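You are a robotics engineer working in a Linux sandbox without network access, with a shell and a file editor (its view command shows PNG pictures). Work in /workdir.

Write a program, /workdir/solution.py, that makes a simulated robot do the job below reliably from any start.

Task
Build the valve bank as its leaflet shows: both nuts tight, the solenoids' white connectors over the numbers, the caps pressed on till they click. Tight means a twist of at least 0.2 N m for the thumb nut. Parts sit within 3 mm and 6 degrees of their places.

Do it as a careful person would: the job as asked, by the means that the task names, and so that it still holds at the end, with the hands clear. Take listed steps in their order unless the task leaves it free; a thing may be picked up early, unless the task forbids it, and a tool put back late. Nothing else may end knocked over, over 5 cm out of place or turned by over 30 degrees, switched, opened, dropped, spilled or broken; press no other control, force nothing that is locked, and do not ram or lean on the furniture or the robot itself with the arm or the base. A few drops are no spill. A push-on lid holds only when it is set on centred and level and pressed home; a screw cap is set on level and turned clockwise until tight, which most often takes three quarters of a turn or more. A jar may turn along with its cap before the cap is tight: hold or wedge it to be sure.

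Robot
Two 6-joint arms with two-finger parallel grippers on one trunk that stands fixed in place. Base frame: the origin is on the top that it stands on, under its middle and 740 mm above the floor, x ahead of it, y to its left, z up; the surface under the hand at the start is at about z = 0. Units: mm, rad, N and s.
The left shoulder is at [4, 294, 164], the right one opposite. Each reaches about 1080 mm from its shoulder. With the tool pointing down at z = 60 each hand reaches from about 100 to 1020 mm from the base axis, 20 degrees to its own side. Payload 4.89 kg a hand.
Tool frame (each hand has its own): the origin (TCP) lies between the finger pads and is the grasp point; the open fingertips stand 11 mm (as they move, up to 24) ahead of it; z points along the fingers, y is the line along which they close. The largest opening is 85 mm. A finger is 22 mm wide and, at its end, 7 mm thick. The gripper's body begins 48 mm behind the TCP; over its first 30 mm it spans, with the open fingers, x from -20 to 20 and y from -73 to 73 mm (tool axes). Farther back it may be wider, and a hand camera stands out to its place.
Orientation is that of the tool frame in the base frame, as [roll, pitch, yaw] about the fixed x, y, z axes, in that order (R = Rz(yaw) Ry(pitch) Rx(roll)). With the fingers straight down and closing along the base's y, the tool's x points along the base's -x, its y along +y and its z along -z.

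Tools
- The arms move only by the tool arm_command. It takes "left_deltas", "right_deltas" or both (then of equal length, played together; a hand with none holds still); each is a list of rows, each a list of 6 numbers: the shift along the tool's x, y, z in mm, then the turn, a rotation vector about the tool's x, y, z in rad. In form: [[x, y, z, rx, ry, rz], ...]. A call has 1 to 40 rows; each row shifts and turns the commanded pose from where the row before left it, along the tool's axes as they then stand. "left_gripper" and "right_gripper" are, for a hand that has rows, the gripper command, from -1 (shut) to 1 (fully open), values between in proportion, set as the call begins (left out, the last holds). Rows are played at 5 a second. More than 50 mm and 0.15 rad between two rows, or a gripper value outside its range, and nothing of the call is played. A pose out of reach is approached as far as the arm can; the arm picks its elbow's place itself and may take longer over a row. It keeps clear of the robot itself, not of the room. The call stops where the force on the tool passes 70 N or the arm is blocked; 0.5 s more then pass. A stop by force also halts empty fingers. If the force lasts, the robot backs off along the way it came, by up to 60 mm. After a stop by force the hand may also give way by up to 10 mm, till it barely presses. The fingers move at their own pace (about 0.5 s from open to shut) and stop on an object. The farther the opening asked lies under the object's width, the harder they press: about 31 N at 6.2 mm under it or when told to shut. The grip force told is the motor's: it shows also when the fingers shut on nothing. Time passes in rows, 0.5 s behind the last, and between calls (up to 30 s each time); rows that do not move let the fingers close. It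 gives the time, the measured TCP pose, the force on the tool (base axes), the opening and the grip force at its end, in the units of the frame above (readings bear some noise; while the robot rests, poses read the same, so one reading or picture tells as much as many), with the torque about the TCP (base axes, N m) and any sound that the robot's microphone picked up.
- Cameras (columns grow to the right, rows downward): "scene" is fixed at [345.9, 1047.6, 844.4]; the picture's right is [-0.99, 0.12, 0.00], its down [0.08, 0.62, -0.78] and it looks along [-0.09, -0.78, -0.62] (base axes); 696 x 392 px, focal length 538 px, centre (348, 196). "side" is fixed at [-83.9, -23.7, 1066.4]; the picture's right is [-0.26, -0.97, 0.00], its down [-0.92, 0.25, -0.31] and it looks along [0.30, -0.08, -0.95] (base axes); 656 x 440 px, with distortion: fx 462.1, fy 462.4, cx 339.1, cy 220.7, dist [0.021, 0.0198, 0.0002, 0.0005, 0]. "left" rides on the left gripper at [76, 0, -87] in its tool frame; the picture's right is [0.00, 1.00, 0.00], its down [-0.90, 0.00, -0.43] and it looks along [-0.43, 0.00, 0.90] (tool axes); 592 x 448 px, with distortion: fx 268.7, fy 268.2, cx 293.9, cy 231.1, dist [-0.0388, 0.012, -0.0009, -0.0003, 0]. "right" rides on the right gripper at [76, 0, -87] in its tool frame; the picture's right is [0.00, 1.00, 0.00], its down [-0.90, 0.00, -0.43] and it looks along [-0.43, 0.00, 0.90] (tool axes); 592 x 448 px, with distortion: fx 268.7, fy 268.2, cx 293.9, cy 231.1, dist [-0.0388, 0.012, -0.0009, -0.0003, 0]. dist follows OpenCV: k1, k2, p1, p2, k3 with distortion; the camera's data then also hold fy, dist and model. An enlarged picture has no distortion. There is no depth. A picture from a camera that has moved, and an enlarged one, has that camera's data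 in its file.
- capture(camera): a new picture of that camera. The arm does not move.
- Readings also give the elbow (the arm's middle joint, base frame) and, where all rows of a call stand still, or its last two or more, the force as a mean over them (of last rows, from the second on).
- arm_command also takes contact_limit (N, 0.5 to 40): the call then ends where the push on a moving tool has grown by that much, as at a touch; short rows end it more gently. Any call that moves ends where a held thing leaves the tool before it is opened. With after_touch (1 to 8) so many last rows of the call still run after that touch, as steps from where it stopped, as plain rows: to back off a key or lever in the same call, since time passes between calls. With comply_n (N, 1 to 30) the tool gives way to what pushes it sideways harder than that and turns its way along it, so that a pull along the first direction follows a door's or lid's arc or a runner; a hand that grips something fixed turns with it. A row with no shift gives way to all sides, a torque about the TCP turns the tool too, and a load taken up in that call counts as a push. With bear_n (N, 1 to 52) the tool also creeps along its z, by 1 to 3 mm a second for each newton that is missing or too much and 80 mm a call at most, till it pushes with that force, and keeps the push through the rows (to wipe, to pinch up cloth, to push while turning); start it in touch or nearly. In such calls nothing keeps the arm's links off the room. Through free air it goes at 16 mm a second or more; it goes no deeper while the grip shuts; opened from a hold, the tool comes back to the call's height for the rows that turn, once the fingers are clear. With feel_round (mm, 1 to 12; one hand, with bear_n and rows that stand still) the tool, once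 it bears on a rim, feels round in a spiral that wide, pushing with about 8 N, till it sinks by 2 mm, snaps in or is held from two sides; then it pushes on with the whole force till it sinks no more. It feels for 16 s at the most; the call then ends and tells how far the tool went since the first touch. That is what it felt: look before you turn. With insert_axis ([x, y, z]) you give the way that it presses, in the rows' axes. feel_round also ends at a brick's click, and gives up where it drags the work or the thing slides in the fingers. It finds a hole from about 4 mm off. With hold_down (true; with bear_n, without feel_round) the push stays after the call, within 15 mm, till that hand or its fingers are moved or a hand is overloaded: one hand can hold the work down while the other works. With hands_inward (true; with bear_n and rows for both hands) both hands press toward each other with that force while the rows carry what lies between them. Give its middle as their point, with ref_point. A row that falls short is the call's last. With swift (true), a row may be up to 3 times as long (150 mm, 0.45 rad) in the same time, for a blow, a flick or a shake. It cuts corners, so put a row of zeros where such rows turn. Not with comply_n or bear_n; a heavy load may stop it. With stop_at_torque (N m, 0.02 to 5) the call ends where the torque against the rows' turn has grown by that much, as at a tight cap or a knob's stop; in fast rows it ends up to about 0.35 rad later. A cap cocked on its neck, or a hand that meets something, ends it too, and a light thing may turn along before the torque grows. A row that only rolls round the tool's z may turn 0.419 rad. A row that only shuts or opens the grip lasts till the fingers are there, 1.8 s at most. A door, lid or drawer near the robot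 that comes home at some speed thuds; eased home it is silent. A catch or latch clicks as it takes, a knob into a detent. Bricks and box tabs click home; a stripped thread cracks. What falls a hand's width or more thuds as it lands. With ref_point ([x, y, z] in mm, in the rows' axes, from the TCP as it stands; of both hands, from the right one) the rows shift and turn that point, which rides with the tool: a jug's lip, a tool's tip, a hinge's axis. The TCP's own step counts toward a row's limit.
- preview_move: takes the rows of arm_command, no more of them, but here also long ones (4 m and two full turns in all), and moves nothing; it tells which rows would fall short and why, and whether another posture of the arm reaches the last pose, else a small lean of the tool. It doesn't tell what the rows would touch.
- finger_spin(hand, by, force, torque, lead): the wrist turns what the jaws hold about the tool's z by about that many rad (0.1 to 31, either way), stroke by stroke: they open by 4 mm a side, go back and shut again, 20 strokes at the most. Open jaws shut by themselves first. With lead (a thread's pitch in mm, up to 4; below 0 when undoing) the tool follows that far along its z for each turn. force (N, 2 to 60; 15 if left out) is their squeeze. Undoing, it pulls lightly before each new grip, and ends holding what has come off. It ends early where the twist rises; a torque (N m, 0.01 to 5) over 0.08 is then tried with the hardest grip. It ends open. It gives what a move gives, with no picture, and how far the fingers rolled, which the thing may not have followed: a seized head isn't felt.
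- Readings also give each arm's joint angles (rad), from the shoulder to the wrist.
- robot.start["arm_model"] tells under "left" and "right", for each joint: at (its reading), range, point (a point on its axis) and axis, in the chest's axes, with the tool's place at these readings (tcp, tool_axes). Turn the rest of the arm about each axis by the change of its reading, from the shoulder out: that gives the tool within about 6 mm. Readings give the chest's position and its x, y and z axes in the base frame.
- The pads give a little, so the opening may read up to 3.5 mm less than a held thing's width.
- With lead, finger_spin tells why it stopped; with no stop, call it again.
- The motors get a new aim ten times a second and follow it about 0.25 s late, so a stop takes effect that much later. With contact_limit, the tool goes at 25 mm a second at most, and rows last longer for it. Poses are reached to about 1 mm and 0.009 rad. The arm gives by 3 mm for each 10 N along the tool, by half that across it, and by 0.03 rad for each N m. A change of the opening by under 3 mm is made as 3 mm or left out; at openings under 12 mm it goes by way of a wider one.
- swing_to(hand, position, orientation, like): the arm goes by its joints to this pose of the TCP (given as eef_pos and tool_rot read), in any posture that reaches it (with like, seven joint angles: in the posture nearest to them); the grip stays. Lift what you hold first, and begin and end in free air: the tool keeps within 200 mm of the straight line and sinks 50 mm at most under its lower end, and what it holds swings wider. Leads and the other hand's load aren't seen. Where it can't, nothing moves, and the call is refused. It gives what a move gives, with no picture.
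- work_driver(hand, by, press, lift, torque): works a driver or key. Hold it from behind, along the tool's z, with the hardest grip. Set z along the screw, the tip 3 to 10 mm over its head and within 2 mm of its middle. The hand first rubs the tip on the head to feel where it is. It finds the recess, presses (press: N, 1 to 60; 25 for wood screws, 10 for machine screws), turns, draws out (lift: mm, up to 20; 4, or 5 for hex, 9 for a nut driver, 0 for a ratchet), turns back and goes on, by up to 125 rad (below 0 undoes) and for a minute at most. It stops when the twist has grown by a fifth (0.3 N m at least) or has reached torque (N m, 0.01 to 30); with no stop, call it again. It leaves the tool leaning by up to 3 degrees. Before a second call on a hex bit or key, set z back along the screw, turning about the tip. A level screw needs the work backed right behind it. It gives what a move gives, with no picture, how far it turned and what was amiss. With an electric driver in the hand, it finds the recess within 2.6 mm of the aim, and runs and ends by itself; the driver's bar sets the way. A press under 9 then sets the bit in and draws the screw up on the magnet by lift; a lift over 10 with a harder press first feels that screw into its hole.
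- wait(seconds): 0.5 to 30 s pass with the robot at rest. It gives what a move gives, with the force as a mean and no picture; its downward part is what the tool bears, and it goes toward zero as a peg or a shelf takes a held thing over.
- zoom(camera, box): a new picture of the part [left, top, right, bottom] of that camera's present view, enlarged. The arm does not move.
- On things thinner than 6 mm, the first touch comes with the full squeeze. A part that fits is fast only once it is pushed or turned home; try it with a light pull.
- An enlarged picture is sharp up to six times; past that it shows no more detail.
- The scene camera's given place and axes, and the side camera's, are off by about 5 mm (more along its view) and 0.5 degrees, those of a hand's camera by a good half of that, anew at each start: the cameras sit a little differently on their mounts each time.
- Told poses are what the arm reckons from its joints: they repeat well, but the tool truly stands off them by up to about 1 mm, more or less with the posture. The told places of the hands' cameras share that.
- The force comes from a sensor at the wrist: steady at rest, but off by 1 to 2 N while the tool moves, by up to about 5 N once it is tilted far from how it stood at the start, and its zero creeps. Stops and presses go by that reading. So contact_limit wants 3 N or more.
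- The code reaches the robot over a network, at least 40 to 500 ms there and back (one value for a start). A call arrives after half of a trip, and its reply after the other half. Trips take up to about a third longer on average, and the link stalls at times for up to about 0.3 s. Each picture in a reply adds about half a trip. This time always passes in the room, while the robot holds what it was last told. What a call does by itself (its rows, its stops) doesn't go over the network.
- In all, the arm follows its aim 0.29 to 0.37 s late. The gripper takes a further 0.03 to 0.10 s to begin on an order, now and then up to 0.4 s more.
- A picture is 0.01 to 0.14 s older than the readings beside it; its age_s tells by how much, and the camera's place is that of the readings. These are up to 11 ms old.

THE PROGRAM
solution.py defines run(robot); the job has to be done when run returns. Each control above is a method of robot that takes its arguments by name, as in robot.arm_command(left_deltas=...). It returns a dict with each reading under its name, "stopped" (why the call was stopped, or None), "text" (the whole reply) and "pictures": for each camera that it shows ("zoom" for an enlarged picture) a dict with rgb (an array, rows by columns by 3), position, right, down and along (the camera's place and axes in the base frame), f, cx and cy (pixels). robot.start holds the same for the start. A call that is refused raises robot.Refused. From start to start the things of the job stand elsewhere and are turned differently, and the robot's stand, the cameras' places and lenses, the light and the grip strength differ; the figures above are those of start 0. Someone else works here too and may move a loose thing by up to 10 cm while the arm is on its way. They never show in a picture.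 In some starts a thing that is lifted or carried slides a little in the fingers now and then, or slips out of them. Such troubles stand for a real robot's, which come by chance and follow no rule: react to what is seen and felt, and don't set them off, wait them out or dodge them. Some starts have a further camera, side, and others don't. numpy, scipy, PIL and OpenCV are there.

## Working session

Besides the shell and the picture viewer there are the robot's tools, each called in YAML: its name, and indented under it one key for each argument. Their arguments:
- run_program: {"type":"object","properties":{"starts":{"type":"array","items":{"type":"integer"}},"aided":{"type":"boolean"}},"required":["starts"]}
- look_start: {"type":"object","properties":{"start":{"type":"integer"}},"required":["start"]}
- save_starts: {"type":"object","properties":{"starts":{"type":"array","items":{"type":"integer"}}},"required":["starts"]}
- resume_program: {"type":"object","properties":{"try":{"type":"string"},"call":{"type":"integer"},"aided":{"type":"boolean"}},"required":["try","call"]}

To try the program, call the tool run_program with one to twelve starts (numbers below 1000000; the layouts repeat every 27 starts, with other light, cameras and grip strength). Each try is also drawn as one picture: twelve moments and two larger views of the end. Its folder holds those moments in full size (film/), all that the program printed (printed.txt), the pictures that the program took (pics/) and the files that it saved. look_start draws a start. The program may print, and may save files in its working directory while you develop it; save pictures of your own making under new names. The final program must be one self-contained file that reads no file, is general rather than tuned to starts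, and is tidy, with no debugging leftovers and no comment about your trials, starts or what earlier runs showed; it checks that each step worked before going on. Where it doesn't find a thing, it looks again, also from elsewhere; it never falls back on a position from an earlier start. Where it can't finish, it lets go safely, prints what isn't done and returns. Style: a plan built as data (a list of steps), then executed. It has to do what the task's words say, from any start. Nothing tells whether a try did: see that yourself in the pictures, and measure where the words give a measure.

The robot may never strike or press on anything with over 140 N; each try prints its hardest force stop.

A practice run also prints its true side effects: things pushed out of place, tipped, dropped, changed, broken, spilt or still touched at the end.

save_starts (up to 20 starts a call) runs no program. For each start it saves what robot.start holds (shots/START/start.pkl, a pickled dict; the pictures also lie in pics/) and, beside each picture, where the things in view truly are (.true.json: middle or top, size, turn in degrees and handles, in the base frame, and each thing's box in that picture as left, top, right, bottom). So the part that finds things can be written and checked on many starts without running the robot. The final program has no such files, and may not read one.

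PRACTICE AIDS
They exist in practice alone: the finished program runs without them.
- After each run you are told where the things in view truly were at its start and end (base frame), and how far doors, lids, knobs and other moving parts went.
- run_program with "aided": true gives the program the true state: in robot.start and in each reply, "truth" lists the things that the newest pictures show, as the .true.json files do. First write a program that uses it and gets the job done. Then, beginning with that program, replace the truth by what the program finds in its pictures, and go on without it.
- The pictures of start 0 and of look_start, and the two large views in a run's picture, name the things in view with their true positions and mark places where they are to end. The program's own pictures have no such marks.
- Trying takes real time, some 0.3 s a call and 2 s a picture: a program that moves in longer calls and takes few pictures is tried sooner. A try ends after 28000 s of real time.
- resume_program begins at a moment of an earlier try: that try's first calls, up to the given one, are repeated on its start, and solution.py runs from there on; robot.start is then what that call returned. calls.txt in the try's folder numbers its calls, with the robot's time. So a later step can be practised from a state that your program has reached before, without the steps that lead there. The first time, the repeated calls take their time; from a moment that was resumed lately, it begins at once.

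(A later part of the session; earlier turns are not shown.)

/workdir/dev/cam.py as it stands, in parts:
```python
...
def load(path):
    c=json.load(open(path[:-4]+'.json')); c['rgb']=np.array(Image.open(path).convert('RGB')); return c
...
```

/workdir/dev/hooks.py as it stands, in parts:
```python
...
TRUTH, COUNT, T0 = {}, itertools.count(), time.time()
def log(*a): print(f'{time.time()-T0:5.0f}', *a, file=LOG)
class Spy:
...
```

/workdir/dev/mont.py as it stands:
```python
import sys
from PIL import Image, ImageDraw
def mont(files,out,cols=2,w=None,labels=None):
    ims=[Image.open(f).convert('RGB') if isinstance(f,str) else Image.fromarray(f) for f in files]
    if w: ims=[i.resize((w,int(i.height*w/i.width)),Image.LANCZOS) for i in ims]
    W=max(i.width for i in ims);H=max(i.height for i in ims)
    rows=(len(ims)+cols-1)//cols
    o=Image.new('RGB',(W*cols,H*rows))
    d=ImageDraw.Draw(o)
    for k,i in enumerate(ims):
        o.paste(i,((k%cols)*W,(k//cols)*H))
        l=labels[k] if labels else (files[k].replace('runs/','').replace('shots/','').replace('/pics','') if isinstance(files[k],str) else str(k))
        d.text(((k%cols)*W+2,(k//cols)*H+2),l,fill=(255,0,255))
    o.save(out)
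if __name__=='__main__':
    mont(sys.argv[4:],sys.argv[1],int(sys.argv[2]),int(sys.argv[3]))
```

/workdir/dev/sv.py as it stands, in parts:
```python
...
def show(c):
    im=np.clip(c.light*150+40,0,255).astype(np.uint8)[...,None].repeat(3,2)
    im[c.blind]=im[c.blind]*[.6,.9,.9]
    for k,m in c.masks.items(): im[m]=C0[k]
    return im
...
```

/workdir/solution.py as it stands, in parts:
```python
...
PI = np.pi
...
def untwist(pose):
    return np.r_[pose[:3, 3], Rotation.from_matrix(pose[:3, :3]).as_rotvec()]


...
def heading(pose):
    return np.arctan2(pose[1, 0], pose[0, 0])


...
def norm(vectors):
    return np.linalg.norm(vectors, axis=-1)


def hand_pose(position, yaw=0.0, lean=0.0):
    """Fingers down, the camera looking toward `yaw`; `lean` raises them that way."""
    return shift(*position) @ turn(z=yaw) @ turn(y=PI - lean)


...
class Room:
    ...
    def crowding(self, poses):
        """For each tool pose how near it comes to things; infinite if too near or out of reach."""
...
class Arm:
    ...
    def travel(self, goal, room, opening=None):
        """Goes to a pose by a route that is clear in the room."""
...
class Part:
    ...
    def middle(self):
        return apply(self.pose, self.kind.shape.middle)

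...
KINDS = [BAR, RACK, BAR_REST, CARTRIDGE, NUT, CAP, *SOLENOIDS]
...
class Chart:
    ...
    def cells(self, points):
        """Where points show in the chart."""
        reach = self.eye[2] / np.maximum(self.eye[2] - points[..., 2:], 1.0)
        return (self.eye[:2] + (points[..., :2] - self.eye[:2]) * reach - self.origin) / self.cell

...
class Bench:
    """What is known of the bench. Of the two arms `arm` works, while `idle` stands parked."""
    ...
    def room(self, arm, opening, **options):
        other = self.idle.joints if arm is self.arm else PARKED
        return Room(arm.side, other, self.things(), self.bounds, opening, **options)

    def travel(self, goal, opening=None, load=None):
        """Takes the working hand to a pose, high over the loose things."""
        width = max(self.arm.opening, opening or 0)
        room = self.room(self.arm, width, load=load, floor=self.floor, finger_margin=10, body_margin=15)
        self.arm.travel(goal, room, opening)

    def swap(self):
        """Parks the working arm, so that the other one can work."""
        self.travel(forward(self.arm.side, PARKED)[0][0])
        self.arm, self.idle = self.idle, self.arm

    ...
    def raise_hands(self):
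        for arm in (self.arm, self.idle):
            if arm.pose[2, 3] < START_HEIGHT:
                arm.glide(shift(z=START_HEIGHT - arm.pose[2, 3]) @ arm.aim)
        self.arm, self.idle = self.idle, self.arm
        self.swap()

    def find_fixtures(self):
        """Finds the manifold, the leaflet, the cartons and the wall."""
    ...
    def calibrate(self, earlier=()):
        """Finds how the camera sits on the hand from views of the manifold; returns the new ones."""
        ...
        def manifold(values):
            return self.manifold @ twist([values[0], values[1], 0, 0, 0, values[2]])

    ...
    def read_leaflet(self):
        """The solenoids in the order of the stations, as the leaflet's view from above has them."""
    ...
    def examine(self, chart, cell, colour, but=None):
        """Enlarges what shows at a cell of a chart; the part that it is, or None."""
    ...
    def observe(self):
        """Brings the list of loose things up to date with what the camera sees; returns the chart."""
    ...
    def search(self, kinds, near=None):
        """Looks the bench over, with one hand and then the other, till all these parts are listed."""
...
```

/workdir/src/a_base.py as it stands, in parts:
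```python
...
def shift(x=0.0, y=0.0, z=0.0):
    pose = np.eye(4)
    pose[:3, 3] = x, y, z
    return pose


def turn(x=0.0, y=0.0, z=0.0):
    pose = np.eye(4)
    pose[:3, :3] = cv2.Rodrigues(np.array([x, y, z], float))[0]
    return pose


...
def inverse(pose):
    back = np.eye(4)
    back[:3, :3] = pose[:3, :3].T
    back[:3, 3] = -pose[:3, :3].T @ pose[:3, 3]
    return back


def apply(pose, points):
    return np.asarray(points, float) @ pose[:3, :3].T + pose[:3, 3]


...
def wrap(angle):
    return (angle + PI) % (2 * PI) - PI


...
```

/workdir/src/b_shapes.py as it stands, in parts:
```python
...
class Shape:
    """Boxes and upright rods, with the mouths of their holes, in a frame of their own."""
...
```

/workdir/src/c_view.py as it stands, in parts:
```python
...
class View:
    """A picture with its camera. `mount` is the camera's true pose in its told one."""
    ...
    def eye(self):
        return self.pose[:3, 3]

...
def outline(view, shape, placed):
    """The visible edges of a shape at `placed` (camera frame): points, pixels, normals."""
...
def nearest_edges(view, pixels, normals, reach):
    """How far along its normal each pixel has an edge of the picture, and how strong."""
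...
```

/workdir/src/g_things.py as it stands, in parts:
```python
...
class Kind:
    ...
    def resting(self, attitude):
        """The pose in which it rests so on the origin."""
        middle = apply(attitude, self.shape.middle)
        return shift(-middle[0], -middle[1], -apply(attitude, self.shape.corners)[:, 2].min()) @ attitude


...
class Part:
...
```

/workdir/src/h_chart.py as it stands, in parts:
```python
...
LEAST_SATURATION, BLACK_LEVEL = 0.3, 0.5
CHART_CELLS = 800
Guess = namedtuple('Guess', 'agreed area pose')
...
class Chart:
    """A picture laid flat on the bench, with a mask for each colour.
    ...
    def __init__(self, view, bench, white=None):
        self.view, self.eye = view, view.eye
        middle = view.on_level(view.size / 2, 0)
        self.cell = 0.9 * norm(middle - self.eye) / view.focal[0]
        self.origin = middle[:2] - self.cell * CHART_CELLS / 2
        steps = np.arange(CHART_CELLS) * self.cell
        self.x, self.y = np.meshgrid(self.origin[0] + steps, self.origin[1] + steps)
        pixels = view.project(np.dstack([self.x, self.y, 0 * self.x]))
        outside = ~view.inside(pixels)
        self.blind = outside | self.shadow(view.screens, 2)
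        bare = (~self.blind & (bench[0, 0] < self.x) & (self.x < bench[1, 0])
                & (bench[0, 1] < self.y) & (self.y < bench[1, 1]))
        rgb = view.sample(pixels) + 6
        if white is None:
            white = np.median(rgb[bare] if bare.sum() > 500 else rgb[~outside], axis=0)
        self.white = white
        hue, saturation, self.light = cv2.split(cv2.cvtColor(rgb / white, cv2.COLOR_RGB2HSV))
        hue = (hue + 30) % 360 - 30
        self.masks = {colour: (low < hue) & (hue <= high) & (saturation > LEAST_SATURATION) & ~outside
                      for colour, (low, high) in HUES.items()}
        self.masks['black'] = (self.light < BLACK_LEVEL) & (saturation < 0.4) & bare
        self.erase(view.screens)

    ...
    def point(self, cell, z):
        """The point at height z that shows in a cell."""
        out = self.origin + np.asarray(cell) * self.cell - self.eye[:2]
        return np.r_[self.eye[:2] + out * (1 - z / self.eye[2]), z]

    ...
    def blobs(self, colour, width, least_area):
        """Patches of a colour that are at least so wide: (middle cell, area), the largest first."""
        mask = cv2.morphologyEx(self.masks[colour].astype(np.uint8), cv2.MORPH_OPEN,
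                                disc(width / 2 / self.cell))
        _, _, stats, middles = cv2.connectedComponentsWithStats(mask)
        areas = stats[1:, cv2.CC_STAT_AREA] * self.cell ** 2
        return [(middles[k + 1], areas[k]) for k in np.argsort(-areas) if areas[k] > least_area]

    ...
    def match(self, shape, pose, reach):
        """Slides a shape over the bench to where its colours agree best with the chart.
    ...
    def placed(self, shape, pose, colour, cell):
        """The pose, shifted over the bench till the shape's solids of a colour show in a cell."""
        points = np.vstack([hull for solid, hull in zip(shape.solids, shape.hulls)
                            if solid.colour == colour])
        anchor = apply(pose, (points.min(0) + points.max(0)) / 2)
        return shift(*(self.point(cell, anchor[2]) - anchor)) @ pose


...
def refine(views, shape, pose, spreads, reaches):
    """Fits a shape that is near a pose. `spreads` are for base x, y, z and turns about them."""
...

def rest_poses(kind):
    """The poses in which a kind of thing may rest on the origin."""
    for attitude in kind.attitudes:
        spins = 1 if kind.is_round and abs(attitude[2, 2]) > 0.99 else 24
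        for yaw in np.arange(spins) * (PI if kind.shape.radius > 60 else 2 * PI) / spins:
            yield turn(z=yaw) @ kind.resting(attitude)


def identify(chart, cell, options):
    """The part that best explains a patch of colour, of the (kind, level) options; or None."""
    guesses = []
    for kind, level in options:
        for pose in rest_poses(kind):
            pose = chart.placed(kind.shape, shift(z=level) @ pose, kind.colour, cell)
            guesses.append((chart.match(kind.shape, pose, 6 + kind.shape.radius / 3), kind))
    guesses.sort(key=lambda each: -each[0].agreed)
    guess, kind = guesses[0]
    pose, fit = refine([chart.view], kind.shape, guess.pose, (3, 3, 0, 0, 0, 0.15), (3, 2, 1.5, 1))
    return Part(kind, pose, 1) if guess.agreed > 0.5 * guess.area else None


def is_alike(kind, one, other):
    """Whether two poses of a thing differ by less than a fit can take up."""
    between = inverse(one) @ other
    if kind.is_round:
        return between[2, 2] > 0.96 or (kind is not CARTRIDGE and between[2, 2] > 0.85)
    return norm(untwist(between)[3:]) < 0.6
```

```bash
cd /workdir; cat runs/020_start12/log.txt runs/020_start24/log.txt; for s in 12 2 24 15; do ls runs/020_start$s/pics/*zoom*.png | wc -l; done; python3 dev/mont.py tmp/a.png 5 300 $(ls runs/020_start24/pics/*zoom*.png | head -20)
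```

```text
   42 [203.    46.43] -1.5712338771182137 [[ -45.  -546. ]
 [ 419.3  700. ]] [ 2.04 -1.04 -7.02 -0.    0.   -0.  ]
   65 [204.29  46.33] -1.5685878412435863 [ 1.99  3.28 -1.96  0.01  0.01  0.  ]
   70 read
   79 id 0 blue [200. 340.] -> ('clamp bar', array([201.8, 335.1,  18. ]), 0, 92, 1.0)
   80 id 1 tan [327. 310.] -> ('rack', array([326.2, 309.7,  10. ]), 0, 96, 1.0)
   81 id 2 brass [365. 304.] -> ('cartridge', array([364. , 302.1,  38.5]), 0, 0, 1.0)
   83 id 3 brass [ 11. 234.] -> ('cartridge', array([ 13.3, 232.5,  38.5]), 0, 0, 1.0)
   85 id 4 brass [ 262. -372.] -> ('thumb nut', array([ 262.1, -371.8,    9. ]), 0, 0, 1.0)
   86 id 5 brass [301. -41.] -> ('thumb nut', array([300.8, -41. ,   9. ]), 180, 180, 1.0)
   88 id 6 brass [326. 104.] -> ('cartridge', array([326.6, 105.3,  38.5]), 0, 0, 1.0)
   89 id 7 yellow [ 134. -312.] -> ('cap', array([ 132.5, -315. ,    7.5]), 0, 0, 1.0)
   91 id 8 yellow [  97. -268.] -> ('cap', array([  95.7, -270.7,    7.5]), 0, 0, 1.0)
   92 id 9 yellow [ 208. -251.] -> ('cap', array([ 207.1, -253.3,    7.5]), 0, 0, 1.0)
   94 id 10 red [ 90. -18.] -> ('red solenoid', array([101.7, -16.8,  16. ]), 0, 90, 1.0)
   96 id 11 black [119.  74.] -> ('black solenoid', array([124.8,  74.8,  23. ]), 90, 105, 1.0)
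   98 id 12 green [ 362. -278.] -> ('green solenoid', array([ 356.6, -261.9,   16. ]), 0, -142, 1.0)
   40 [ 254.3  -101.59] -1.5702958274837115 [[ -45.   -694.  ]
 [ 477.55  700.  ]] [ 4.52 -0.32 -8.44  0.01 -0.   -0.  ]
   68 [ 253.56 -103.79] -1.5671864018775838 [ 4.25 -0.25 -5.12  0.    0.01 -0.  ]
   72 read
   81 id 0 blue [181. 174.] -> ('clamp bar', array([183.5, 170.8,  18. ]), 0, 94, 1.0)
   83 id 1 tan [328. 198.] -> ('rack', array([327. , 197.4,  10. ]), 0, 90, 1.0)
   85 id 2 brass [ 172. -480.] -> ('thumb nut', array([ 169.8, -487.9,    9. ]), 0, 0, 1.0)
   86 id 3 brass [ 142. -146.] -> ('thumb nut', array([ 139.9, -147.6,    9. ]), 180, -180, 1.0)
   88 id 4 brass [298. -51.] -> ('cartridge', array([297.9, -51.2,  44.5]), 0, 0, 1.0)
   90 id 5 brass [398.   2.] -> ('cartridge', array([398.1,   1.3,  38.5]), 0, 0, 1.0)
   92 id 6 yellow [ 263. -484.] -> ('cap', array([ 262.5, -487.4,    7.5]), 0, 0, 1.0)
   93 id 7 yellow [ 99. -91.] -> ('cap', array([ 97.7, -92.1,   7.5]), 0, 0, 1.0)
   95 id 8 red [ 208. -401.] -> ('red solenoid', array([ 206.6, -402.6,   15. ]), 90, 25, 1.0)
   96 id 9 black [ 277. -377.] -> ('black solenoid', array([ 276.7, -362.8,   23. ]), 90, 131, 1.0)
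   98 id 10 green [359. -96.] -> ('green solenoid', array([363.6, -90.2,  16. ]), 0, 124, 1.0)
  106 id 11 brass [339.  29.] -> ('cartridge', array([338.8,  25. ,  38.5]), 0, 0, 1.0)
  107 id 12 yellow [ 402. -521.] -> ('cap', array([ 402.6, -520.5,    7.5]), 0, 0, 1.0)
  110 id 13 black [ 277. -393.] -> ('black solenoid', array([ 275.2, -384.4,   23. ]), 90, 116, 1.0)
14
15
15
14
```

View /workdir/tmp/a.png

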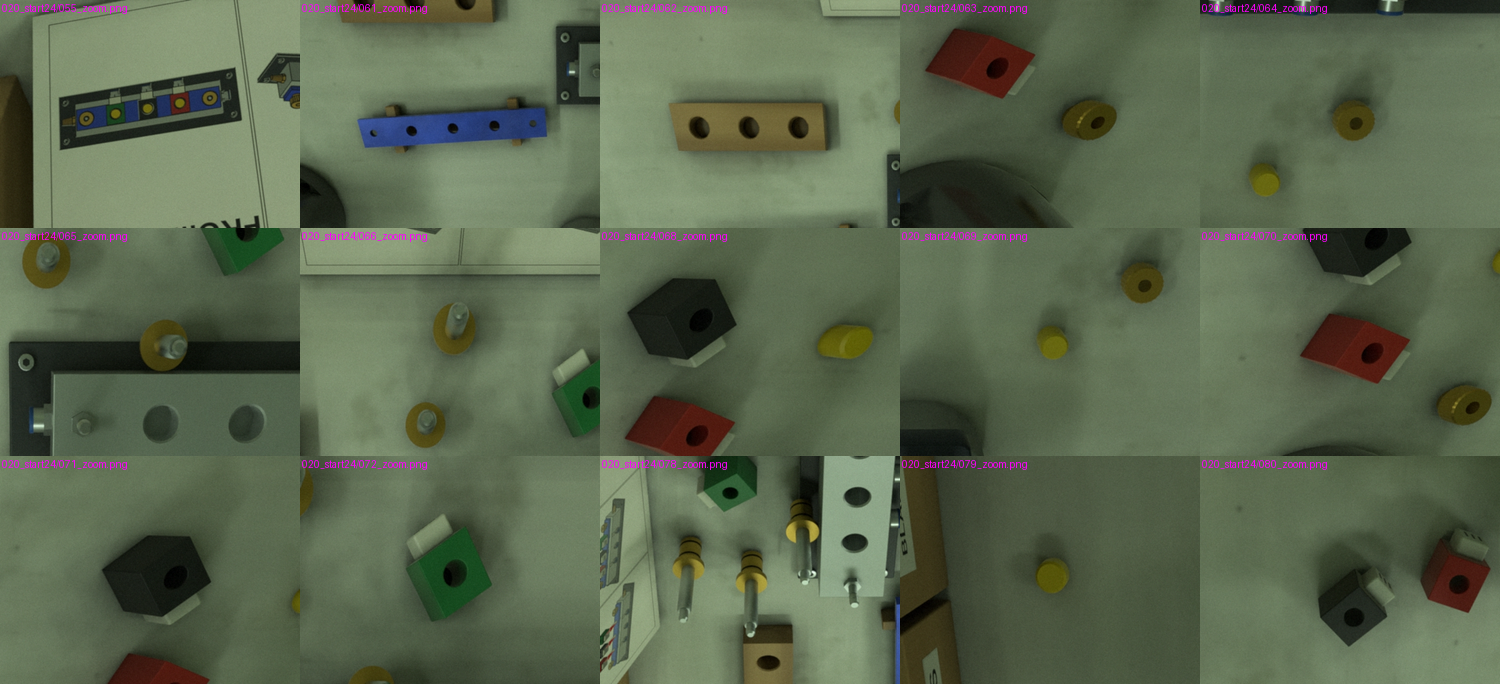

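```bash
cd /workdir && cat > tmp/r1.py <<'E'
def run(robot):
    b = Bench(Spy(robot))
    b.raise_hands(); b.find_fixtures(); log(b.manifold[:2,3], heading(b.manifold), b.top, untwist(b.arm.mount))
    b.swap(); b.calibrate(); log(b.manifold[:2,3], heading(b.manifold), untwist(b.arm.mount))
    print([k.colour for k in b.read_leaflet()]); log('read')
    b.search([k for k in KINDS if k.colour != 'tan'])
    parts = list(b.loose); rng = np.random.default_rng(int(b.manifold[0,3]*1000))
    for part in parts:
        if part.kind.colour == 'tan': continue
        poses = [hand_pose((*part.middle[:2], 150), y) for y in rng.uniform(-PI, PI, 8)]
        cost = b.room(b.arm, 60, body_margin=15).crowding(poses)
        if np.isfinite(cost.min()):
            try: b.travel(poses[cost.argmin()], 45)
            except Trouble as e: log(e); continue
            c = b.observe(); b.examine(c, c.cells(part.middle), part.kind.colour, but=min(b.loose, key=lambda p: norm(p.middle-part.middle)))
    print(len(b.loose), b.arm.readings['t'], round(time.time()-T0))
E
cat src/*.py dev/hooks.py tmp/r1.py > solution.py
```

```text
(no output)
```

run_program:
  starts: [21,25,8,14,20,23]
  aided: true

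```text
start 21: the program ran to its end; ended at 183 s after 113 calls; force stops 0; side effects: none; picture: runs/021_start21/film.png
truly, at the start (base frame, mm): valve cartridge middle [399.0, 157.0, 39.0], turned 121.0 degrees; valve cartridge middle [248.0, 120.0, 11.0], turned 18.0 degrees; valve cartridge middle [356.0, -8.0, 39.0], turned 44.0 degrees; clamp bar middle [192.0, 231.0, 18.0], turned -118.0 degrees; red solenoid middle [308.0, -476.0, 16.0], turned -174.0 degrees; black solenoid middle [356.0, -84.0, 16.0], turned -117.0 degrees; green solenoid middle [402.0, -460.0, 16.0], turned -7.0 degrees; thumb nut middle [170.0, -500.0, 9.0], turned -66.0 degrees; thumb nut middle [350.0, -215.0, 9.0], turned -3.0 degrees; solenoid cap middle [101.0, -87.0, 8.0], turned 51.0 degrees; solenoid cap middle [413.0, -347.0, 8.0], turned 36.0 degrees; solenoid cap middle [227.0, -521.0, 8.0], turned -31.0 degrees; stock carton middle [599.0, 214.0, 45.0], turned -91.0 degrees; valve bank leaflet middle [528.0, -103.0, 133.0], turned -90.0 degrees; stock carton middle [599.0, 394.0, 60.0], turned -90.0 degrees; cartridge rack middle [327.0, 197.0, 10.0], turned -90.0 degrees
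truly, at the end (base frame, mm): valve cartridge middle [399.0, 157.0, 39.0], turned 121.0 degrees; valve cartridge middle [248.0, 120.0, 11.0], turned 18.0 degrees; valve cartridge middle [356.0, -8.0, 39.0], turned 44.0 degrees; clamp bar middle [192.0, 231.0, 18.0], turned -118.0 degrees; red solenoid middle [308.0, -476.0, 16.0], turned -174.0 degrees; black solenoid middle [356.0, -84.0, 16.0], turned -117.0 degrees; green solenoid middle [402.0, -460.0, 16.0], turned -7.0 degrees; thumb nut middle [170.0, -500.0, 9.0], turned -66.0 degrees; thumb nut middle [350.0, -215.0, 9.0], turned -3.0 degrees; solenoid cap middle [101.0, -87.0, 8.0], turned 51.0 degrees; solenoid cap middle [413.0, -347.0, 8.0], turned 36.0 degrees; solenoid cap middle [227.0, -521.0, 8.0], turned -31.0 degrees; stock carton middle [599.0, -420.0, 50.0], turned -90.0 degrees; stock carton middle [599.0, -600.0, 65.0], turned -90.0 degrees; valve bank leaflet middle [528.0, -103.0, 133.0], turned -90.0 degrees
['red', 'black', 'green']
11 181.3 294

start 25: the program ran to its end; ended at 163 s after 111 calls; force stops 0; side effects: none; picture: runs/021_start25/film.png
truly, at the start (base frame, mm): valve cartridge middle [376.0, 45.0, 11.0], turned 46.0 degrees; valve cartridge middle [118.0, 23.0, 39.0], turned -6.0 degrees; valve cartridge middle [153.0, 79.0, 39.0], turned -55.0 degrees; clamp bar middle [229.0, 268.0, 18.0], turned -96.0 degrees; red solenoid middle [325.0, -503.0, 16.0], turned 147.0 degrees; black solenoid middle [320.0, -303.0, 16.0], turned -114.0 degrees; green solenoid middle [420.0, -380.0, 16.0], turned -59.0 degrees; thumb nut middle [327.0, -244.0, 9.0], turned -73.0 degrees; thumb nut middle [339.0, -390.0, 9.0], turned 49.0 degrees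; solenoid cap middle [374.0, 14.0, 8.0], turned 64.0 degrees; solenoid cap middle [390.0, -154.0, 8.0], turned -44.0 degrees; solenoid cap middle [80.0, -188.0, 8.0], turned -95.0 degrees; valve bank leaflet middle [528.0, -53.0, 133.0], turned -90.0 degrees; stock carton middle [599.0, -370.0, 50.0], turned -90.0 degrees; stock carton middle [599.0, 264.0, 45.0], turned -91.0 degrees; stock carton middle [599.0, 444.0, 60.0], turned -90.0 degrees
truly, at the end (base frame, mm): valve cartridge middle [376.0, 45.0, 11.0], turned 46.0 degrees; valve cartridge middle [118.0, 23.0, 39.0], turned -6.0 degrees; valve cartridge middle [153.0, 79.0, 39.0], turned -55.0 degrees; clamp bar middle [229.0, 268.0, 18.0], turned -96.0 degrees; red solenoid middle [325.0, -503.0, 16.0], turned 147.0 degrees; black solenoid middle [320.0, -303.0, 16.0], turned -114.0 degrees; green solenoid middle [420.0, -380.0, 16.0], turned -59.0 degrees; thumb nut middle [327.0, -244.0, 9.0], turned -73.0 degrees; thumb nut middle [339.0, -390.0, 9.0], turned 49.0 degrees; solenoid cap middle [374.0, 14.0, 8.0], turned 64.0 degrees; solenoid cap middle [390.0, -154.0, 8.0], turned -44.0 degrees; solenoid cap middle [80.0, -188.0, 8.0], turned -95.0 degrees; stock carton middle [599.0, -370.0, 50.0], turned -90.0 degrees; stock carton middle [599.0, -550.0, 65.0], turned -90.0 degrees; valve bank leaflet middle [528.0, -53.0, 133.0], turned -90.0 degrees
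['red', 'black', 'green']
11 161.5 273

start 8: the program ran to its end; ended at 207 s after 148 calls; force stops 0; side effects: none; picture: runs/021_start8/film.png
truly, at the start (base frame, mm): valve cartridge middle [222.0, 139.0, 45.0], turned -103.0 degrees; valve cartridge middle [94.0, 140.0, 39.0], turned -157.0 degrees; valve cartridge middle [113.0, 306.0, 39.0], turned -127.0 degrees; clamp bar middle [228.0, 310.0, 18.0], turned -89.0 degrees; red solenoid middle [134.0, -118.0, 16.0], turned 125.0 degrees; black solenoid middle [102.0, 6.0, 16.0], turned -95.0 degrees; green solenoid middle [403.0, -388.0, 16.0], turned 86.0 degrees; thumb nut middle [260.0, -275.0, 9.0], turned -152.0 degrees; thumb nut middle [255.0, -387.0, 9.0], turned -14.0 degrees; solenoid cap middle [164.0, 88.0, 8.0], turned 80.0 degrees; solenoid cap middle [267.0, -481.0, 8.0], turned 44.0 degrees; solenoid cap middle [91.0, -262.0, 8.0], turned 149.0 degrees; stock carton middle [599.0, 314.0, 45.0], turned -91.0 degrees; valve bank leaflet middle [504.0, -3.0, 133.0], turned -88.0 degrees; stock carton middle [599.0, -320.0, 50.0], turned -90.0 degrees; cartridge rack middle [327.0, 297.0, 10.0], turned -90.0 degrees
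truly, at the end (base frame, mm): valve cartridge middle [222.0, 139.0, 45.0], turned -103.0 degrees; valve cartridge middle [94.0, 140.0, 39.0], turned -157.0 degrees; valve cartridge middle [113.0, 306.0, 39.0], turned -127.0 degrees; clamp bar middle [228.0, 310.0, 18.0], turned -89.0 degrees; red solenoid middle [134.0, -118.0, 16.0], turned 125.0 degrees; black solenoid middle [102.0, 6.0, 16.0], turned -95.0 degrees; green solenoid middle [403.0, -388.0, 16.0], turned 86.0 degrees; thumb nut middle [260.0, -275.0, 9.0], turned -152.0 degrees; thumb nut middle [255.0, -387.0, 9.0], turned -14.0 degrees; solenoid cap middle [164.0, 88.0, 8.0], turned 80.0 degrees; solenoid cap middle [267.0, -481.0, 8.0], turned 44.0 degrees; solenoid cap middle [91.0, -262.0, 8.0], turned 149.0 degrees; stock carton middle [599.0, -320.0, 50.0], turned -90.0 degrees; stock carton middle [599.0, -500.0, 65.0], turned -90.0 degrees; valve bank leaflet middle [504.0, -3.0, 133.0], turned -88.0 degrees
['red', 'black', 'green']
11 206.0 350

start 14: the program ran to its end; ended at 133 s after 104 calls; force stops 0; side effects: none; picture: runs/021_start14/film.png
truly, at the start (base frame, mm): valve cartridge middle [344.0, 143.0, 39.0], turned -88.0 degrees; valve cartridge middle [254.0, 160.0, 39.0], turned -4.0 degrees; valve cartridge middle [91.0, 282.0, 39.0], turned -36.0 degrees; clamp bar middle [169.0, 260.0, 18.0], turned -80.0 degrees; red solenoid middle [188.0, -328.0, 16.0], turned 112.0 degrees; black solenoid middle [47.0, 83.0, 16.0], turned 94.0 degrees; green solenoid middle [253.0, -185.0, 16.0], turned 144.0 degrees; thumb nut middle [4.0, -112.0, 9.0], turned 178.0 degrees; thumb nut middle [214.0, -389.0, 9.0], turned -29.0 degrees; solenoid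 cap middle [310.0, -409.0, 8.0], turned -109.0 degrees; solenoid cap middle [292.0, 35.0, 8.0], turned -169.0 degrees; solenoid cap middle [341.0, -220.0, 8.0], turned -124.0 degrees; stock carton middle [549.0, -320.0, 50.0], turned -90.0 degrees; stock carton middle [549.0, -500.0, 65.0], turned -90.0 degrees; valve bank leaflet middle [478.0, -3.0, 133.0], turned -90.0 degrees; stock carton middle [549.0, 314.0, 45.0], turned -91.0 degrees
truly, at the end (base frame, mm): valve cartridge middle [344.0, 143.0, 39.0], turned -88.0 degrees; valve cartridge middle [254.0, 160.0, 39.0], turned -4.0 degrees; valve cartridge middle [91.0, 282.0, 39.0], turned -36.0 degrees; clamp bar middle [169.0, 260.0, 18.0], turned -80.0 degrees; red solenoid middle [188.0, -328.0, 16.0], turned 112.0 degrees; black solenoid middle [47.0, 83.0, 16.0], turned 94.0 degrees; green solenoid middle [253.0, -185.0, 16.0], turned 144.0 degrees; thumb nut middle [4.0, -112.0, 9.0], turned 178.0 degrees; thumb nut middle [214.0, -389.0, 9.0], turned -29.0 degrees; solenoid cap middle [310.0, -409.0, 8.0], turned -109.0 degrees; solenoid cap middle [292.0, 35.0, 8.0], turned -169.0 degrees; solenoid cap middle [341.0, -220.0, 8.0], turned -124.0 degrees; valve bank leaflet middle [478.0, -3.0, 133.0], turned -90.0 degrees; stock carton middle [549.0, -320.0, 50.0], turned -90.0 degrees; stock carton middle [549.0, -500.0, 65.0], turned -90.0 degrees
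['red', 'black', 'green']
12 131.5 234

start 20: the program ran to its end; ended at 107 s after 102 calls; force stops 0; side effects: none; picture: runs/021_start20/film.png
truly, at the start (base frame, mm): valve cartridge middle [98.0, 214.0, 39.0], turned 6.0 degrees; valve cartridge middle [345.0, 67.0, 39.0], turned -161.0 degrees; valve cartridge middle [335.0, -76.0, 39.0], turned 47.0 degrees; clamp bar middle [233.0, 301.0, 18.0], turned -92.0 degrees; red solenoid middle [274.0, -353.0, 16.0], turned 128.0 degrees; black solenoid middle [25.0, -279.0, 16.0], turned 24.0 degrees; green solenoid middle [108.0, -93.0, 16.0], turned 176.0 degrees; thumb nut middle [387.0, -368.0, 9.0], turned 71.0 degrees; thumb nut middle [346.0, -214.0, 9.0], turned -100.0 degrees; solenoid cap middle [296.0, -208.0, 8.0], turned 132.0 degrees; solenoid cap middle [178.0, -217.0, 8.0], turned 142.0 degrees; solenoid cap middle [391.0, -38.0, 8.0], turned -133.0 degrees; stock carton middle [599.0, 314.0, 45.0], turned -91.0 degrees; stock carton middle [599.0, 494.0, 60.0], turned -90.0 degrees; valve bank leaflet middle [522.0, -6.0, 133.0], turned -88.0 degrees; cartridge rack middle [327.0, 297.0, 10.0], turned -90.0 degrees
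truly, at the end (base frame, mm): valve cartridge middle [98.0, 214.0, 39.0], turned 6.0 degrees; valve cartridge middle [345.0, 67.0, 39.0], turned -161.0 degrees; valve cartridge middle [335.0, -76.0, 39.0], turned 47.0 degrees; clamp bar middle [233.0, 301.0, 18.0], turned -92.0 degrees; red solenoid middle [274.0, -353.0, 16.0], turned 128.0 degrees; black solenoid middle [25.0, -279.0, 16.0], turned 24.0 degrees; green solenoid middle [108.0, -93.0, 16.0], turned 176.0 degrees; thumb nut middle [387.0, -368.0, 9.0], turned 71.0 degrees; thumb nut middle [346.0, -214.0, 9.0], turned -100.0 degrees; solenoid cap middle [296.0, -208.0, 8.0], turned 132.0 degrees; solenoid cap middle [178.0, -217.0, 8.0], turned 142.0 degrees; solenoid cap middle [391.0, -38.0, 8.0], turned -133.0 degrees; stock carton middle [599.0, -320.0, 50.0], turned -90.0 degrees; stock carton middle [599.0, -500.0, 65.0], turned -90.0 degrees; valve bank leaflet middle [522.0, -6.0, 133.0], turned -88.0 degrees
['red', 'black', 'green']
12 106.8 194

start 23: the program ran to its end; ended at 150 s after 127 calls; force stops 0; side effects: none; picture: runs/021_start23/film.png
truly, at the start (base frame, mm): valve cartridge middle [427.0, 166.0, 39.0], turned 82.0 degrees; valve cartridge middle [377.0, -3.0, 39.0], turned -108.0 degrees; valve cartridge middle [259.0, 345.0, 39.0], turned -110.0 degrees; clamp bar middle [105.0, 182.0, 18.0], turned -126.0 degrees; red solenoid middle [436.0, -571.0, 16.0], turned -174.0 degrees; black solenoid middle [352.0, -77.0, 16.0], turned -54.0 degrees; green solenoid middle [408.0, -377.0, 16.0], turned -41.0 degrees; thumb nut middle [328.0, -478.0, 9.0], turned 8.0 degrees; thumb nut middle [224.0, -513.0, 9.0], turned 48.0 degrees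; solenoid cap middle [434.0, -502.0, 8.0], turned -34.0 degrees; solenoid cap middle [360.0, -241.0, 8.0], turned 31.0 degrees; solenoid cap middle [297.0, -326.0, 8.0], turned 3.0 degrees; stock carton middle [599.0, -420.0, 50.0], turned -89.0 degrees; valve bank leaflet middle [528.0, -103.0, 133.0], turned -90.0 degrees; stock carton middle [599.0, -600.0, 65.0], turned -90.0 degrees; stock carton middle [599.0, 214.0, 45.0], turned -91.0 degrees
truly, at the end (base frame, mm): valve cartridge middle [427.0, 166.0, 39.0], turned 82.0 degrees; valve cartridge middle [377.0, -3.0, 39.0], turned -108.0 degrees; valve cartridge middle [259.0, 345.0, 39.0], turned -110.0 degrees; clamp bar middle [105.0, 182.0, 18.0], turned -126.0 degrees; red solenoid middle [436.0, -571.0, 16.0], turned -174.0 degrees; black solenoid middle [352.0, -77.0, 16.0], turned -54.0 degrees; green solenoid middle [408.0, -377.0, 16.0], turned -41.0 degrees; thumb nut middle [328.0, -478.0, 9.0], turned 8.0 degrees; thumb nut middle [224.0, -513.0, 9.0], turned 48.0 degrees; solenoid cap middle [434.0, -502.0, 8.0], turned -34.0 degrees; solenoid cap middle [360.0, -241.0, 8.0], turned 31.0 degrees; solenoid cap middle [297.0, -326.0, 8.0], turned 3.0 degrees; stock carton middle [599.0, -600.0, 65.0], turned -90.0 degrees; stock carton middle [599.0, -420.0, 50.0], turned -89.0 degrees
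['red', 'black', 'green']
10 149.2 267
```

```bash
cd /workdir && cat > dev/ids.py <<'E'
exec(open('/workdir/dev/sv.py').read())
import pickle,re
KN={k.name:k for k in KINDS}
TN={'valve cartridge':'cartridge','solenoid cap':'cap','cartridge rack':'rack'}
def undump(d):
    v=View.__new__(View); v.rgb=cv2.imdecode(d['png'],1)
    for k in('told','pose','focal','centre','lens'): setattr(v,k,d[k])
    v.size=np.array(v.rgb.shape[1::-1]); v.smooth=cv2.GaussianBlur(v.rgb.astype(np.float32),(0,0),.8)
    v.screens=[(Shape([{'Box':Box,'Rod':Rod}[n](*x) for n,x in sol]),p) for sol,p in d['screens']]
    return v
def case(f):
    d=pickle.load(open(f,'rb')); v=undump(d['view']); c=Chart(v,d['top'],d['white'])
    opts=[(KN[n],l) for n,l in d['options']]; colour=opts[0][0].colour
    p=c.point(d['cell'],12)
    bl=c.blobs(colour,5,80); cell=min((x for x,_ in bl),key=lambda x:norm(x-d['cell'])) if bl else d['cell']
    T=[(TN.get(t['name'],t['name']),np.array(t['centre']),t['yaw'],t['tilt']) for t in d['truth'] or []]
    T=[t for t in T if t[0] in KN and KN[t[0]].colour==colour]
    t=min(T,key=lambda t:norm(t[1][:2]-p[:2])) if T else None
    if t and norm(t[1][:2]-p[:2])>(45 if colour not in('blue','tan') else 120): t=None
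    return c,cell,opts,t
def judge(part,t):
    if part is None or t is None: return part is None and t is None,0,0,0
    n,ctr,yaw,tilt=t; d=norm(ctr[:2]-part.middle[:2]); ti=np.degrees(np.arccos(part.pose[2,2].clip(-1,1)))
    dy=np.degrees(wrap(heading(part.pose)-np.radians(yaw))) if 'sol' in n and tilt<10 else 0
    if 'sol' in n: tilt=min(tilt,180-tilt); ti=min(ti,180-ti)
    return n==part.kind.name and d<6 and abs(ti-tilt)<14 and abs(dy)<10 and abs(ctr[2]-part.middle[2])<3.5,d,ti,dy
E
python3 - <<'E'
s=open('/workdir/src/h_chart.py').read()
s=s.replace('''        if white is None:
            white = np.median(rgb[bare] if bare.sum() > 500 else rgb[~outside], axis=0)
        self.white = white
''','''        if white is None or bare.sum() > 0.5 * (~outside).sum():
            white = np.median(rgb[bare] if bare.sum() > 500 else rgb[~outside], axis=0)
        self.white = white
''')
a=s.index('def identify(chart'); b=s.index('def is_alike')
s=s[:a]+'''def edge_evidence(view, shape, pose):
    """How much (mm) of a shape's edges a picture shows, and how much of them it should show."""
    _, pixels, normals = outline(view, shape, inverse(view.pose) @ pose)
    if len(pixels) == 0:
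        return 0.0, 0.0
    scale = view.scale(apply(pose, shape.middle))
    gaps, strengths = nearest_edges(view, pixels, normals, 2 * scale)
    there = (np.abs(gaps) < max(scale, 1.2)) & (strengths > FAINT_EDGE)
    found = (pixels + gaps[:, None] * normals)[there]
    step = shape.spacing * scale
    return tuple(len(np.unique((each / step).round(), axis=0)) * shape.spacing for each in (found, pixels))


def identify(chart, cell, options, every=None):
    """The part that best explains a patch of colour, of the (kind, level) options; or None."""
    guesses = []
    for kind, level in options:
        for number, attitude in enumerate(kind.attitudes):
            poses = [chart.placed(kind.shape, shift(z=level) @ pose, kind.colour, cell)
                     for pose in rest_poses(kind, attitude)]
            matches = [chart.match(kind.shape, pose, 6 + kind.shape.radius / 3) for pose in poses]
            around = [each.agreed for each in matches]
            peaks = (around >= np.roll(around, 1)) & (around >= np.roll(around, -1))
            guesses += [(guess, kind, number) for guess in itertools.compress(matches, peaks)]
    guesses.sort(key=lambda each: -each[0].agreed)
    parts = []
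    for guess, kind, number in guesses[:16]:
        if guess.agreed > 0.6 * guesses[0][0].agreed:
            pose, _ = refine([chart.view], kind.shape, guess.pose, (3, 3, 0, 0, 0, 0.15), (3, 2, 1.5, 1))
            part = Part(kind, pose)
            g = chart.match(kind.shape, pose, 0)
            part.info = (g.agreed, g.area, *edge_evidence(chart.view, kind.shape, pose), number)
            parts.append(part)
    return parts


'''+s[b:]
a=s.index('def rest_poses'); b=s.index('def edge_evidence')
s=s[:a]+'''def rest_poses(kind, attitude):
    """The poses in which a kind of thing rests on the origin, turned all the way round."""
    if kind.is_round and abs(attitude[2, 2]) > 0.99:
        return [kind.resting(attitude)]
    whole = PI if kind.shape.radius > 60 else 2 * PI
    return [turn(z=yaw) @ kind.resting(attitude) for yaw in np.arange(24) * whole / 24]


'''+s[b:]
s=s.replace("CHART_CELLS = 800","CHART_CELLS, FAINT_EDGE = 800, 0.2")
open('/workdir/src/h_chart.py','w').write(s)
E
cat > tmp/i1.py <<'E'
exec(open('/workdir/dev/ids.py').read())
F=sorted(glob.glob('/workdir/runs/02[01]_*/id*.pkl')); k=int(sys.argv[1]); R=[]; t0=time.time()
for f in F[k::2]:
    c,cell,opts,t=case(f); P=identify(c,cell,opts)
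    R.append((f,t,c.eye[2],[(p.kind.name,p.pose,p.info,judge(p,t)) for p in P]))
pickle.dump(R,open(f'/workdir/tmp/i1_{k}.pkl','wb')); print(len(R),time.time()-t0)
E
export OMP_NUM_THREADS=1; python3 tmp/i1.py 0 & python3 tmp/i1.py 1; wait
```

```text
118 71.01581621170044
117 73.02878093719482
```

```bash
cd /workdir && cat > tmp/i2.py <<'E'
import pickle,numpy as np
np.set_printoptions(suppress=True,precision=2,linewidth=200)
R=sum((pickle.load(open(f'/workdir/tmp/i1_{k}.pkl','rb')) for k in(0,1)),[])
def merit(i,we,lam,prior,A):
    ag,area,found,pred,num=i
    return ag/A+we*(found-lam*pred)/np.sqrt(A)/10-prior*(num>0)
def ev(we,lam,prior,show=False):
    bad=0;marg=[]
    for f,t,z,P in R:
        if t is None or not P: continue
        A=max(p[2][0] for p in P)
        if A<=0: continue
        S=sorted(P,key=lambda p:-merit(p[2],we,lam,prior,A)); ok=[p for p in S if p[3][0]]
        no=[p for p in S if not p[3][0]]
        if ok and no: marg.append(merit(ok[0][2],we,lam,prior,A)-merit(no[0][2],we,lam,prior,A))
        if not S[0][3][0]:
            bad+=1
            if show: print(f[14:],round(z),t[0],t[3],'| best',S[0][0],np.round(S[0][3][1:],0),np.round(S[0][2]),'| ok',ok and np.round(ok[0][2]))
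    return bad,np.percentile(marg,[2,5,10,25,50])
for we in (0,.5,1,2):
    for lam in (.3,.5,.7):
        print(we,lam,ev(we,lam,0))
        if we==0: break
ev(1,.5,0,True)
print('no truth')
for f,t,z,P in R:
    if t is None:
        p=max(P,key=lambda p:p[2][0]) if P else None
        print(f[14:],round(z),p and (p[0],p[1][:3,3].round(),np.round(p[2])))
E
python3 tmp/i2.py
```

```text
0 0.3 (54, array([-0.08, -0.02, -0.01, -0.  ,  0.01]))
0.5 0.3 (22, array([-0.04, -0.02,  0.  ,  0.02,  0.07]))
0.5 0.5 (19, array([-0.03, -0.  ,  0.01,  0.03,  0.09]))
0.5 0.7 (13, array([-0.02,  0.01,  0.01,  0.05,  0.1 ]))
1 0.3 (21, array([-0.07, -0.04,  0.01,  0.04,  0.13]))
1 0.5 (16, array([-0.03, -0.01,  0.02,  0.07,  0.16]))
1 0.7 (11, array([-0.01,  0.01,  0.03,  0.1 ,  0.17]))
2 0.3 (22, array([-0.15, -0.07,  0.  ,  0.09,  0.27]))
2 0.5 (18, array([-0.09, -0.02,  0.04,  0.15,  0.3 ]))
2 0.7 (14, array([-0.03,  0.01,  0.06,  0.19,  0.3 ]))
020_start24/id002.pkl 520 thumb nut 0 | best thumb nut [  5. 180.   0.] [686. 827. 170. 206.   1.] | ok [694. 839. 140. 160.   0.]
020_start24/id006.pkl 520 cap 0 | best cap [  3. 180.   0.] [548. 601. 120. 130.   1.] | ok [548. 601. 104. 106.   0.]
020_start24/id012.pkl 520 cap 0 | best cap [  2. 180.   0.] [324. 359. 108. 116.   1.] | ok [324. 359.  82.  84.   0.]
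021_start23/id008.pkl 517 cap 0 | best cap [ 1. 90.  0.] [490. 561. 114. 116.   2.] | ok [499. 549.  96.  96.   0.]
021_start23/id030.pkl 236 cap 0 | best cap [  0. 180.   0.] [389. 404. 110. 112.   1.] | ok [389. 404.  82.  82.   0.]
021_start8/id006.pkl 519 cartridge 0 | best cartridge [1. 0. 0.] [436. 508. 184. 194.   0.] | ok [439. 522. 196. 224.   0.]
021_start8/id026.pkl 242 black solenoid 0 | best black solenoid [  21.   90. -149.] [ 451. 1589.  160.  254.    2.] | ok []
020_start24/id007.pkl 520 cap 0 | best cap [  1. 180.   0.] [385. 435. 102. 118.   1.] | ok [384. 435.  84.  88.   0.]
020_start24/id011.pkl 520 cartridge 0 | best cartridge [6. 0. 0.] [ 902. 1079.  256.  296.    0.] | ok []
020_start24/id013.pkl 520 black solenoid 0 | best black solenoid [ 4. 90. 79.] [ 200. 1074.  216.  304.    2.] | ok []
021_start23/id007.pkl 517 cap 0 | best cap [  3. 180.   0.] [623. 680. 114. 128.   1.] | ok [623. 681. 100. 102.   0.]
021_start23/id009.pkl 517 cap 0 | best cap [ 2. 90.  0.] [485. 543. 110. 118.   2.] | ok [494. 539.  88.  92.   0.]
021_start23/id025.pkl 236 thumb nut 0 | best thumb nut [  1. 180.   0.] [569. 601. 178. 184.   1.] | ok [579. 633. 138. 134.   0.]
021_start23/id029.pkl 236 cap 0 | best cap [  1. 180.   0.] [382. 400. 114. 110.   1.] | ok [381. 401.  86.  86.   0.]
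021_start25/id024.pkl 237 cartridge 101 | best thumb nut [34. 90.  0.] [148. 616.  74. 102.   2.] | ok []
021_start8/id017.pkl 522 black solenoid 0 | best black solenoid [13. 90. -0.] [ 119. 1457.  148.  240.    2.] | ok []
no truth
020_start15/id001.pkl 519 ('rack', array([328., 296.,  -0.]), array([7955., 9409.,  456.,  500.,    0.]))
020_start2/id012.pkl 520 None
021_start14/id016.pkl 235 None
021_start20/id001.pkl 519 ('rack', array([329., 297.,  -0.]), array([8245., 9466.,  500.,  500.,    0.]))
021_start20/id019.pkl 240 None
021_start23/id014.pkl 517 None
021_start23/id018.pkl 237 ('black solenoid', array([109., 171.,  17.]), array([ 45., 924., 190., 262.,   2.]))
021_start23/id032.pkl 235 None
021_start25/id001.pkl 516 ('rack', array([327., 247.,  -0.]), array([8368., 9431.,  492.,  500.,    0.]))
021_start25/id021.pkl 236 None
021_start25/id027.pkl 237 ('thumb nut', array([  83., -199.,   12.]), array([ 69., 711.,  66., 120.,   2.]))
021_start8/id014.pkl 525 None
021_start8/id016.pkl 522 None
020_start12/id001.pkl 520 ('rack', array([326., 310.,  -0.]), array([8184., 9509.,  480.,  536.,    0.]))
020_start2/id001.pkl 520 ('rack', array([328., 298.,   0.]), array([8366., 9447.,  500.,  500.,    0.]))
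020_start24/id001.pkl 520 ('rack', array([327., 197.,  -0.]), array([7949., 9122.,  480.,  488.,    0.]))
021_start14/id001.pkl 515 ('rack', array([276., 297.,  -0.]), array([8025., 9444.,  496.,  536.,    0.]))
021_start20/id012.pkl 519 None
021_start21/id001.pkl 516 ('rack', array([327., 197.,  -0.]), array([ 9910., 10823.,   632.,   624.,     0.]))
021_start21/id013.pkl 236 None
021_start21/id017.pkl 237 None
021_start21/id019.pkl 236 None
021_start23/id001.pkl 517 ('rack', array([325., 197.,  -0.]), array([ 9605., 10823.,   636.,   636.,     0.]))
021_start23/id015.pkl 517 ('black solenoid', array([126., 154.,   0.]), array([ 159., 2517.,  164.,  360.,    0.]))
021_start23/id017.pkl 237 ('black solenoid', array([121., 188.,  17.]), array([ 39., 960., 180., 284.,   2.]))
021_start23/id019.pkl 237 None
021_start23/id023.pkl 237 ('black solenoid', array([144., 217.,  17.]), array([  16., 2003.,  180.,  212.,    2.]))
021_start8/id001.pkl 519 ('rack', array([328., 296.,  -0.]), array([8188., 9392.,  500.,  500.,    0.]))
021_start8/id013.pkl 520 None
```

```bash
cd /workdir && cat > tmp/i3.py <<'E'
exec(open('/workdir/dev/ids.py').read())
ims=[]
for f in sys.argv[1:]:
    c,cell,opts,t=case('/workdir/runs/'+f+'.pkl'); v=c.view
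    gx=norm(np.sqrt(v.smooth+8)[:,2:]-np.sqrt(v.smooth+8)[:,:-2]); print(f,c.white,np.median(gx).round(3),[l for k,l in opts])
    ims.append(np.vstack([cv2.resize(v.rgb,(300,227)),cv2.resize(show(c)[100:700,100:700],(300,300))]))
cv2.imwrite('/workdir/tmp/a.png',np.hstack(ims)[...,::-1])
E
python3 tmp/i3.py 021_start8/id026 021_start8/id017 020_start24/id013 021_start25/id024 021_start23/id030 021_start23/id025
```

```text
021_start8/id026 [109.12 123.5   96.89] 0.087 [0.0]
021_start8/id017 [ 98.11 111.53  87.08] 0.075 [0.0]
020_start24/id013 [ 99.89 115.39  87.73] 0.107 [0.0]
021_start25/id024 [116.93 124.29  94.93] 0.044 [0.0, 0.0]
021_start23/id030 [106.18 116.09  85.77] 0.112 [0.0]
021_start23/id025 [85.63 94.48 68.89] 0.122 [0.0, 0.0]
```

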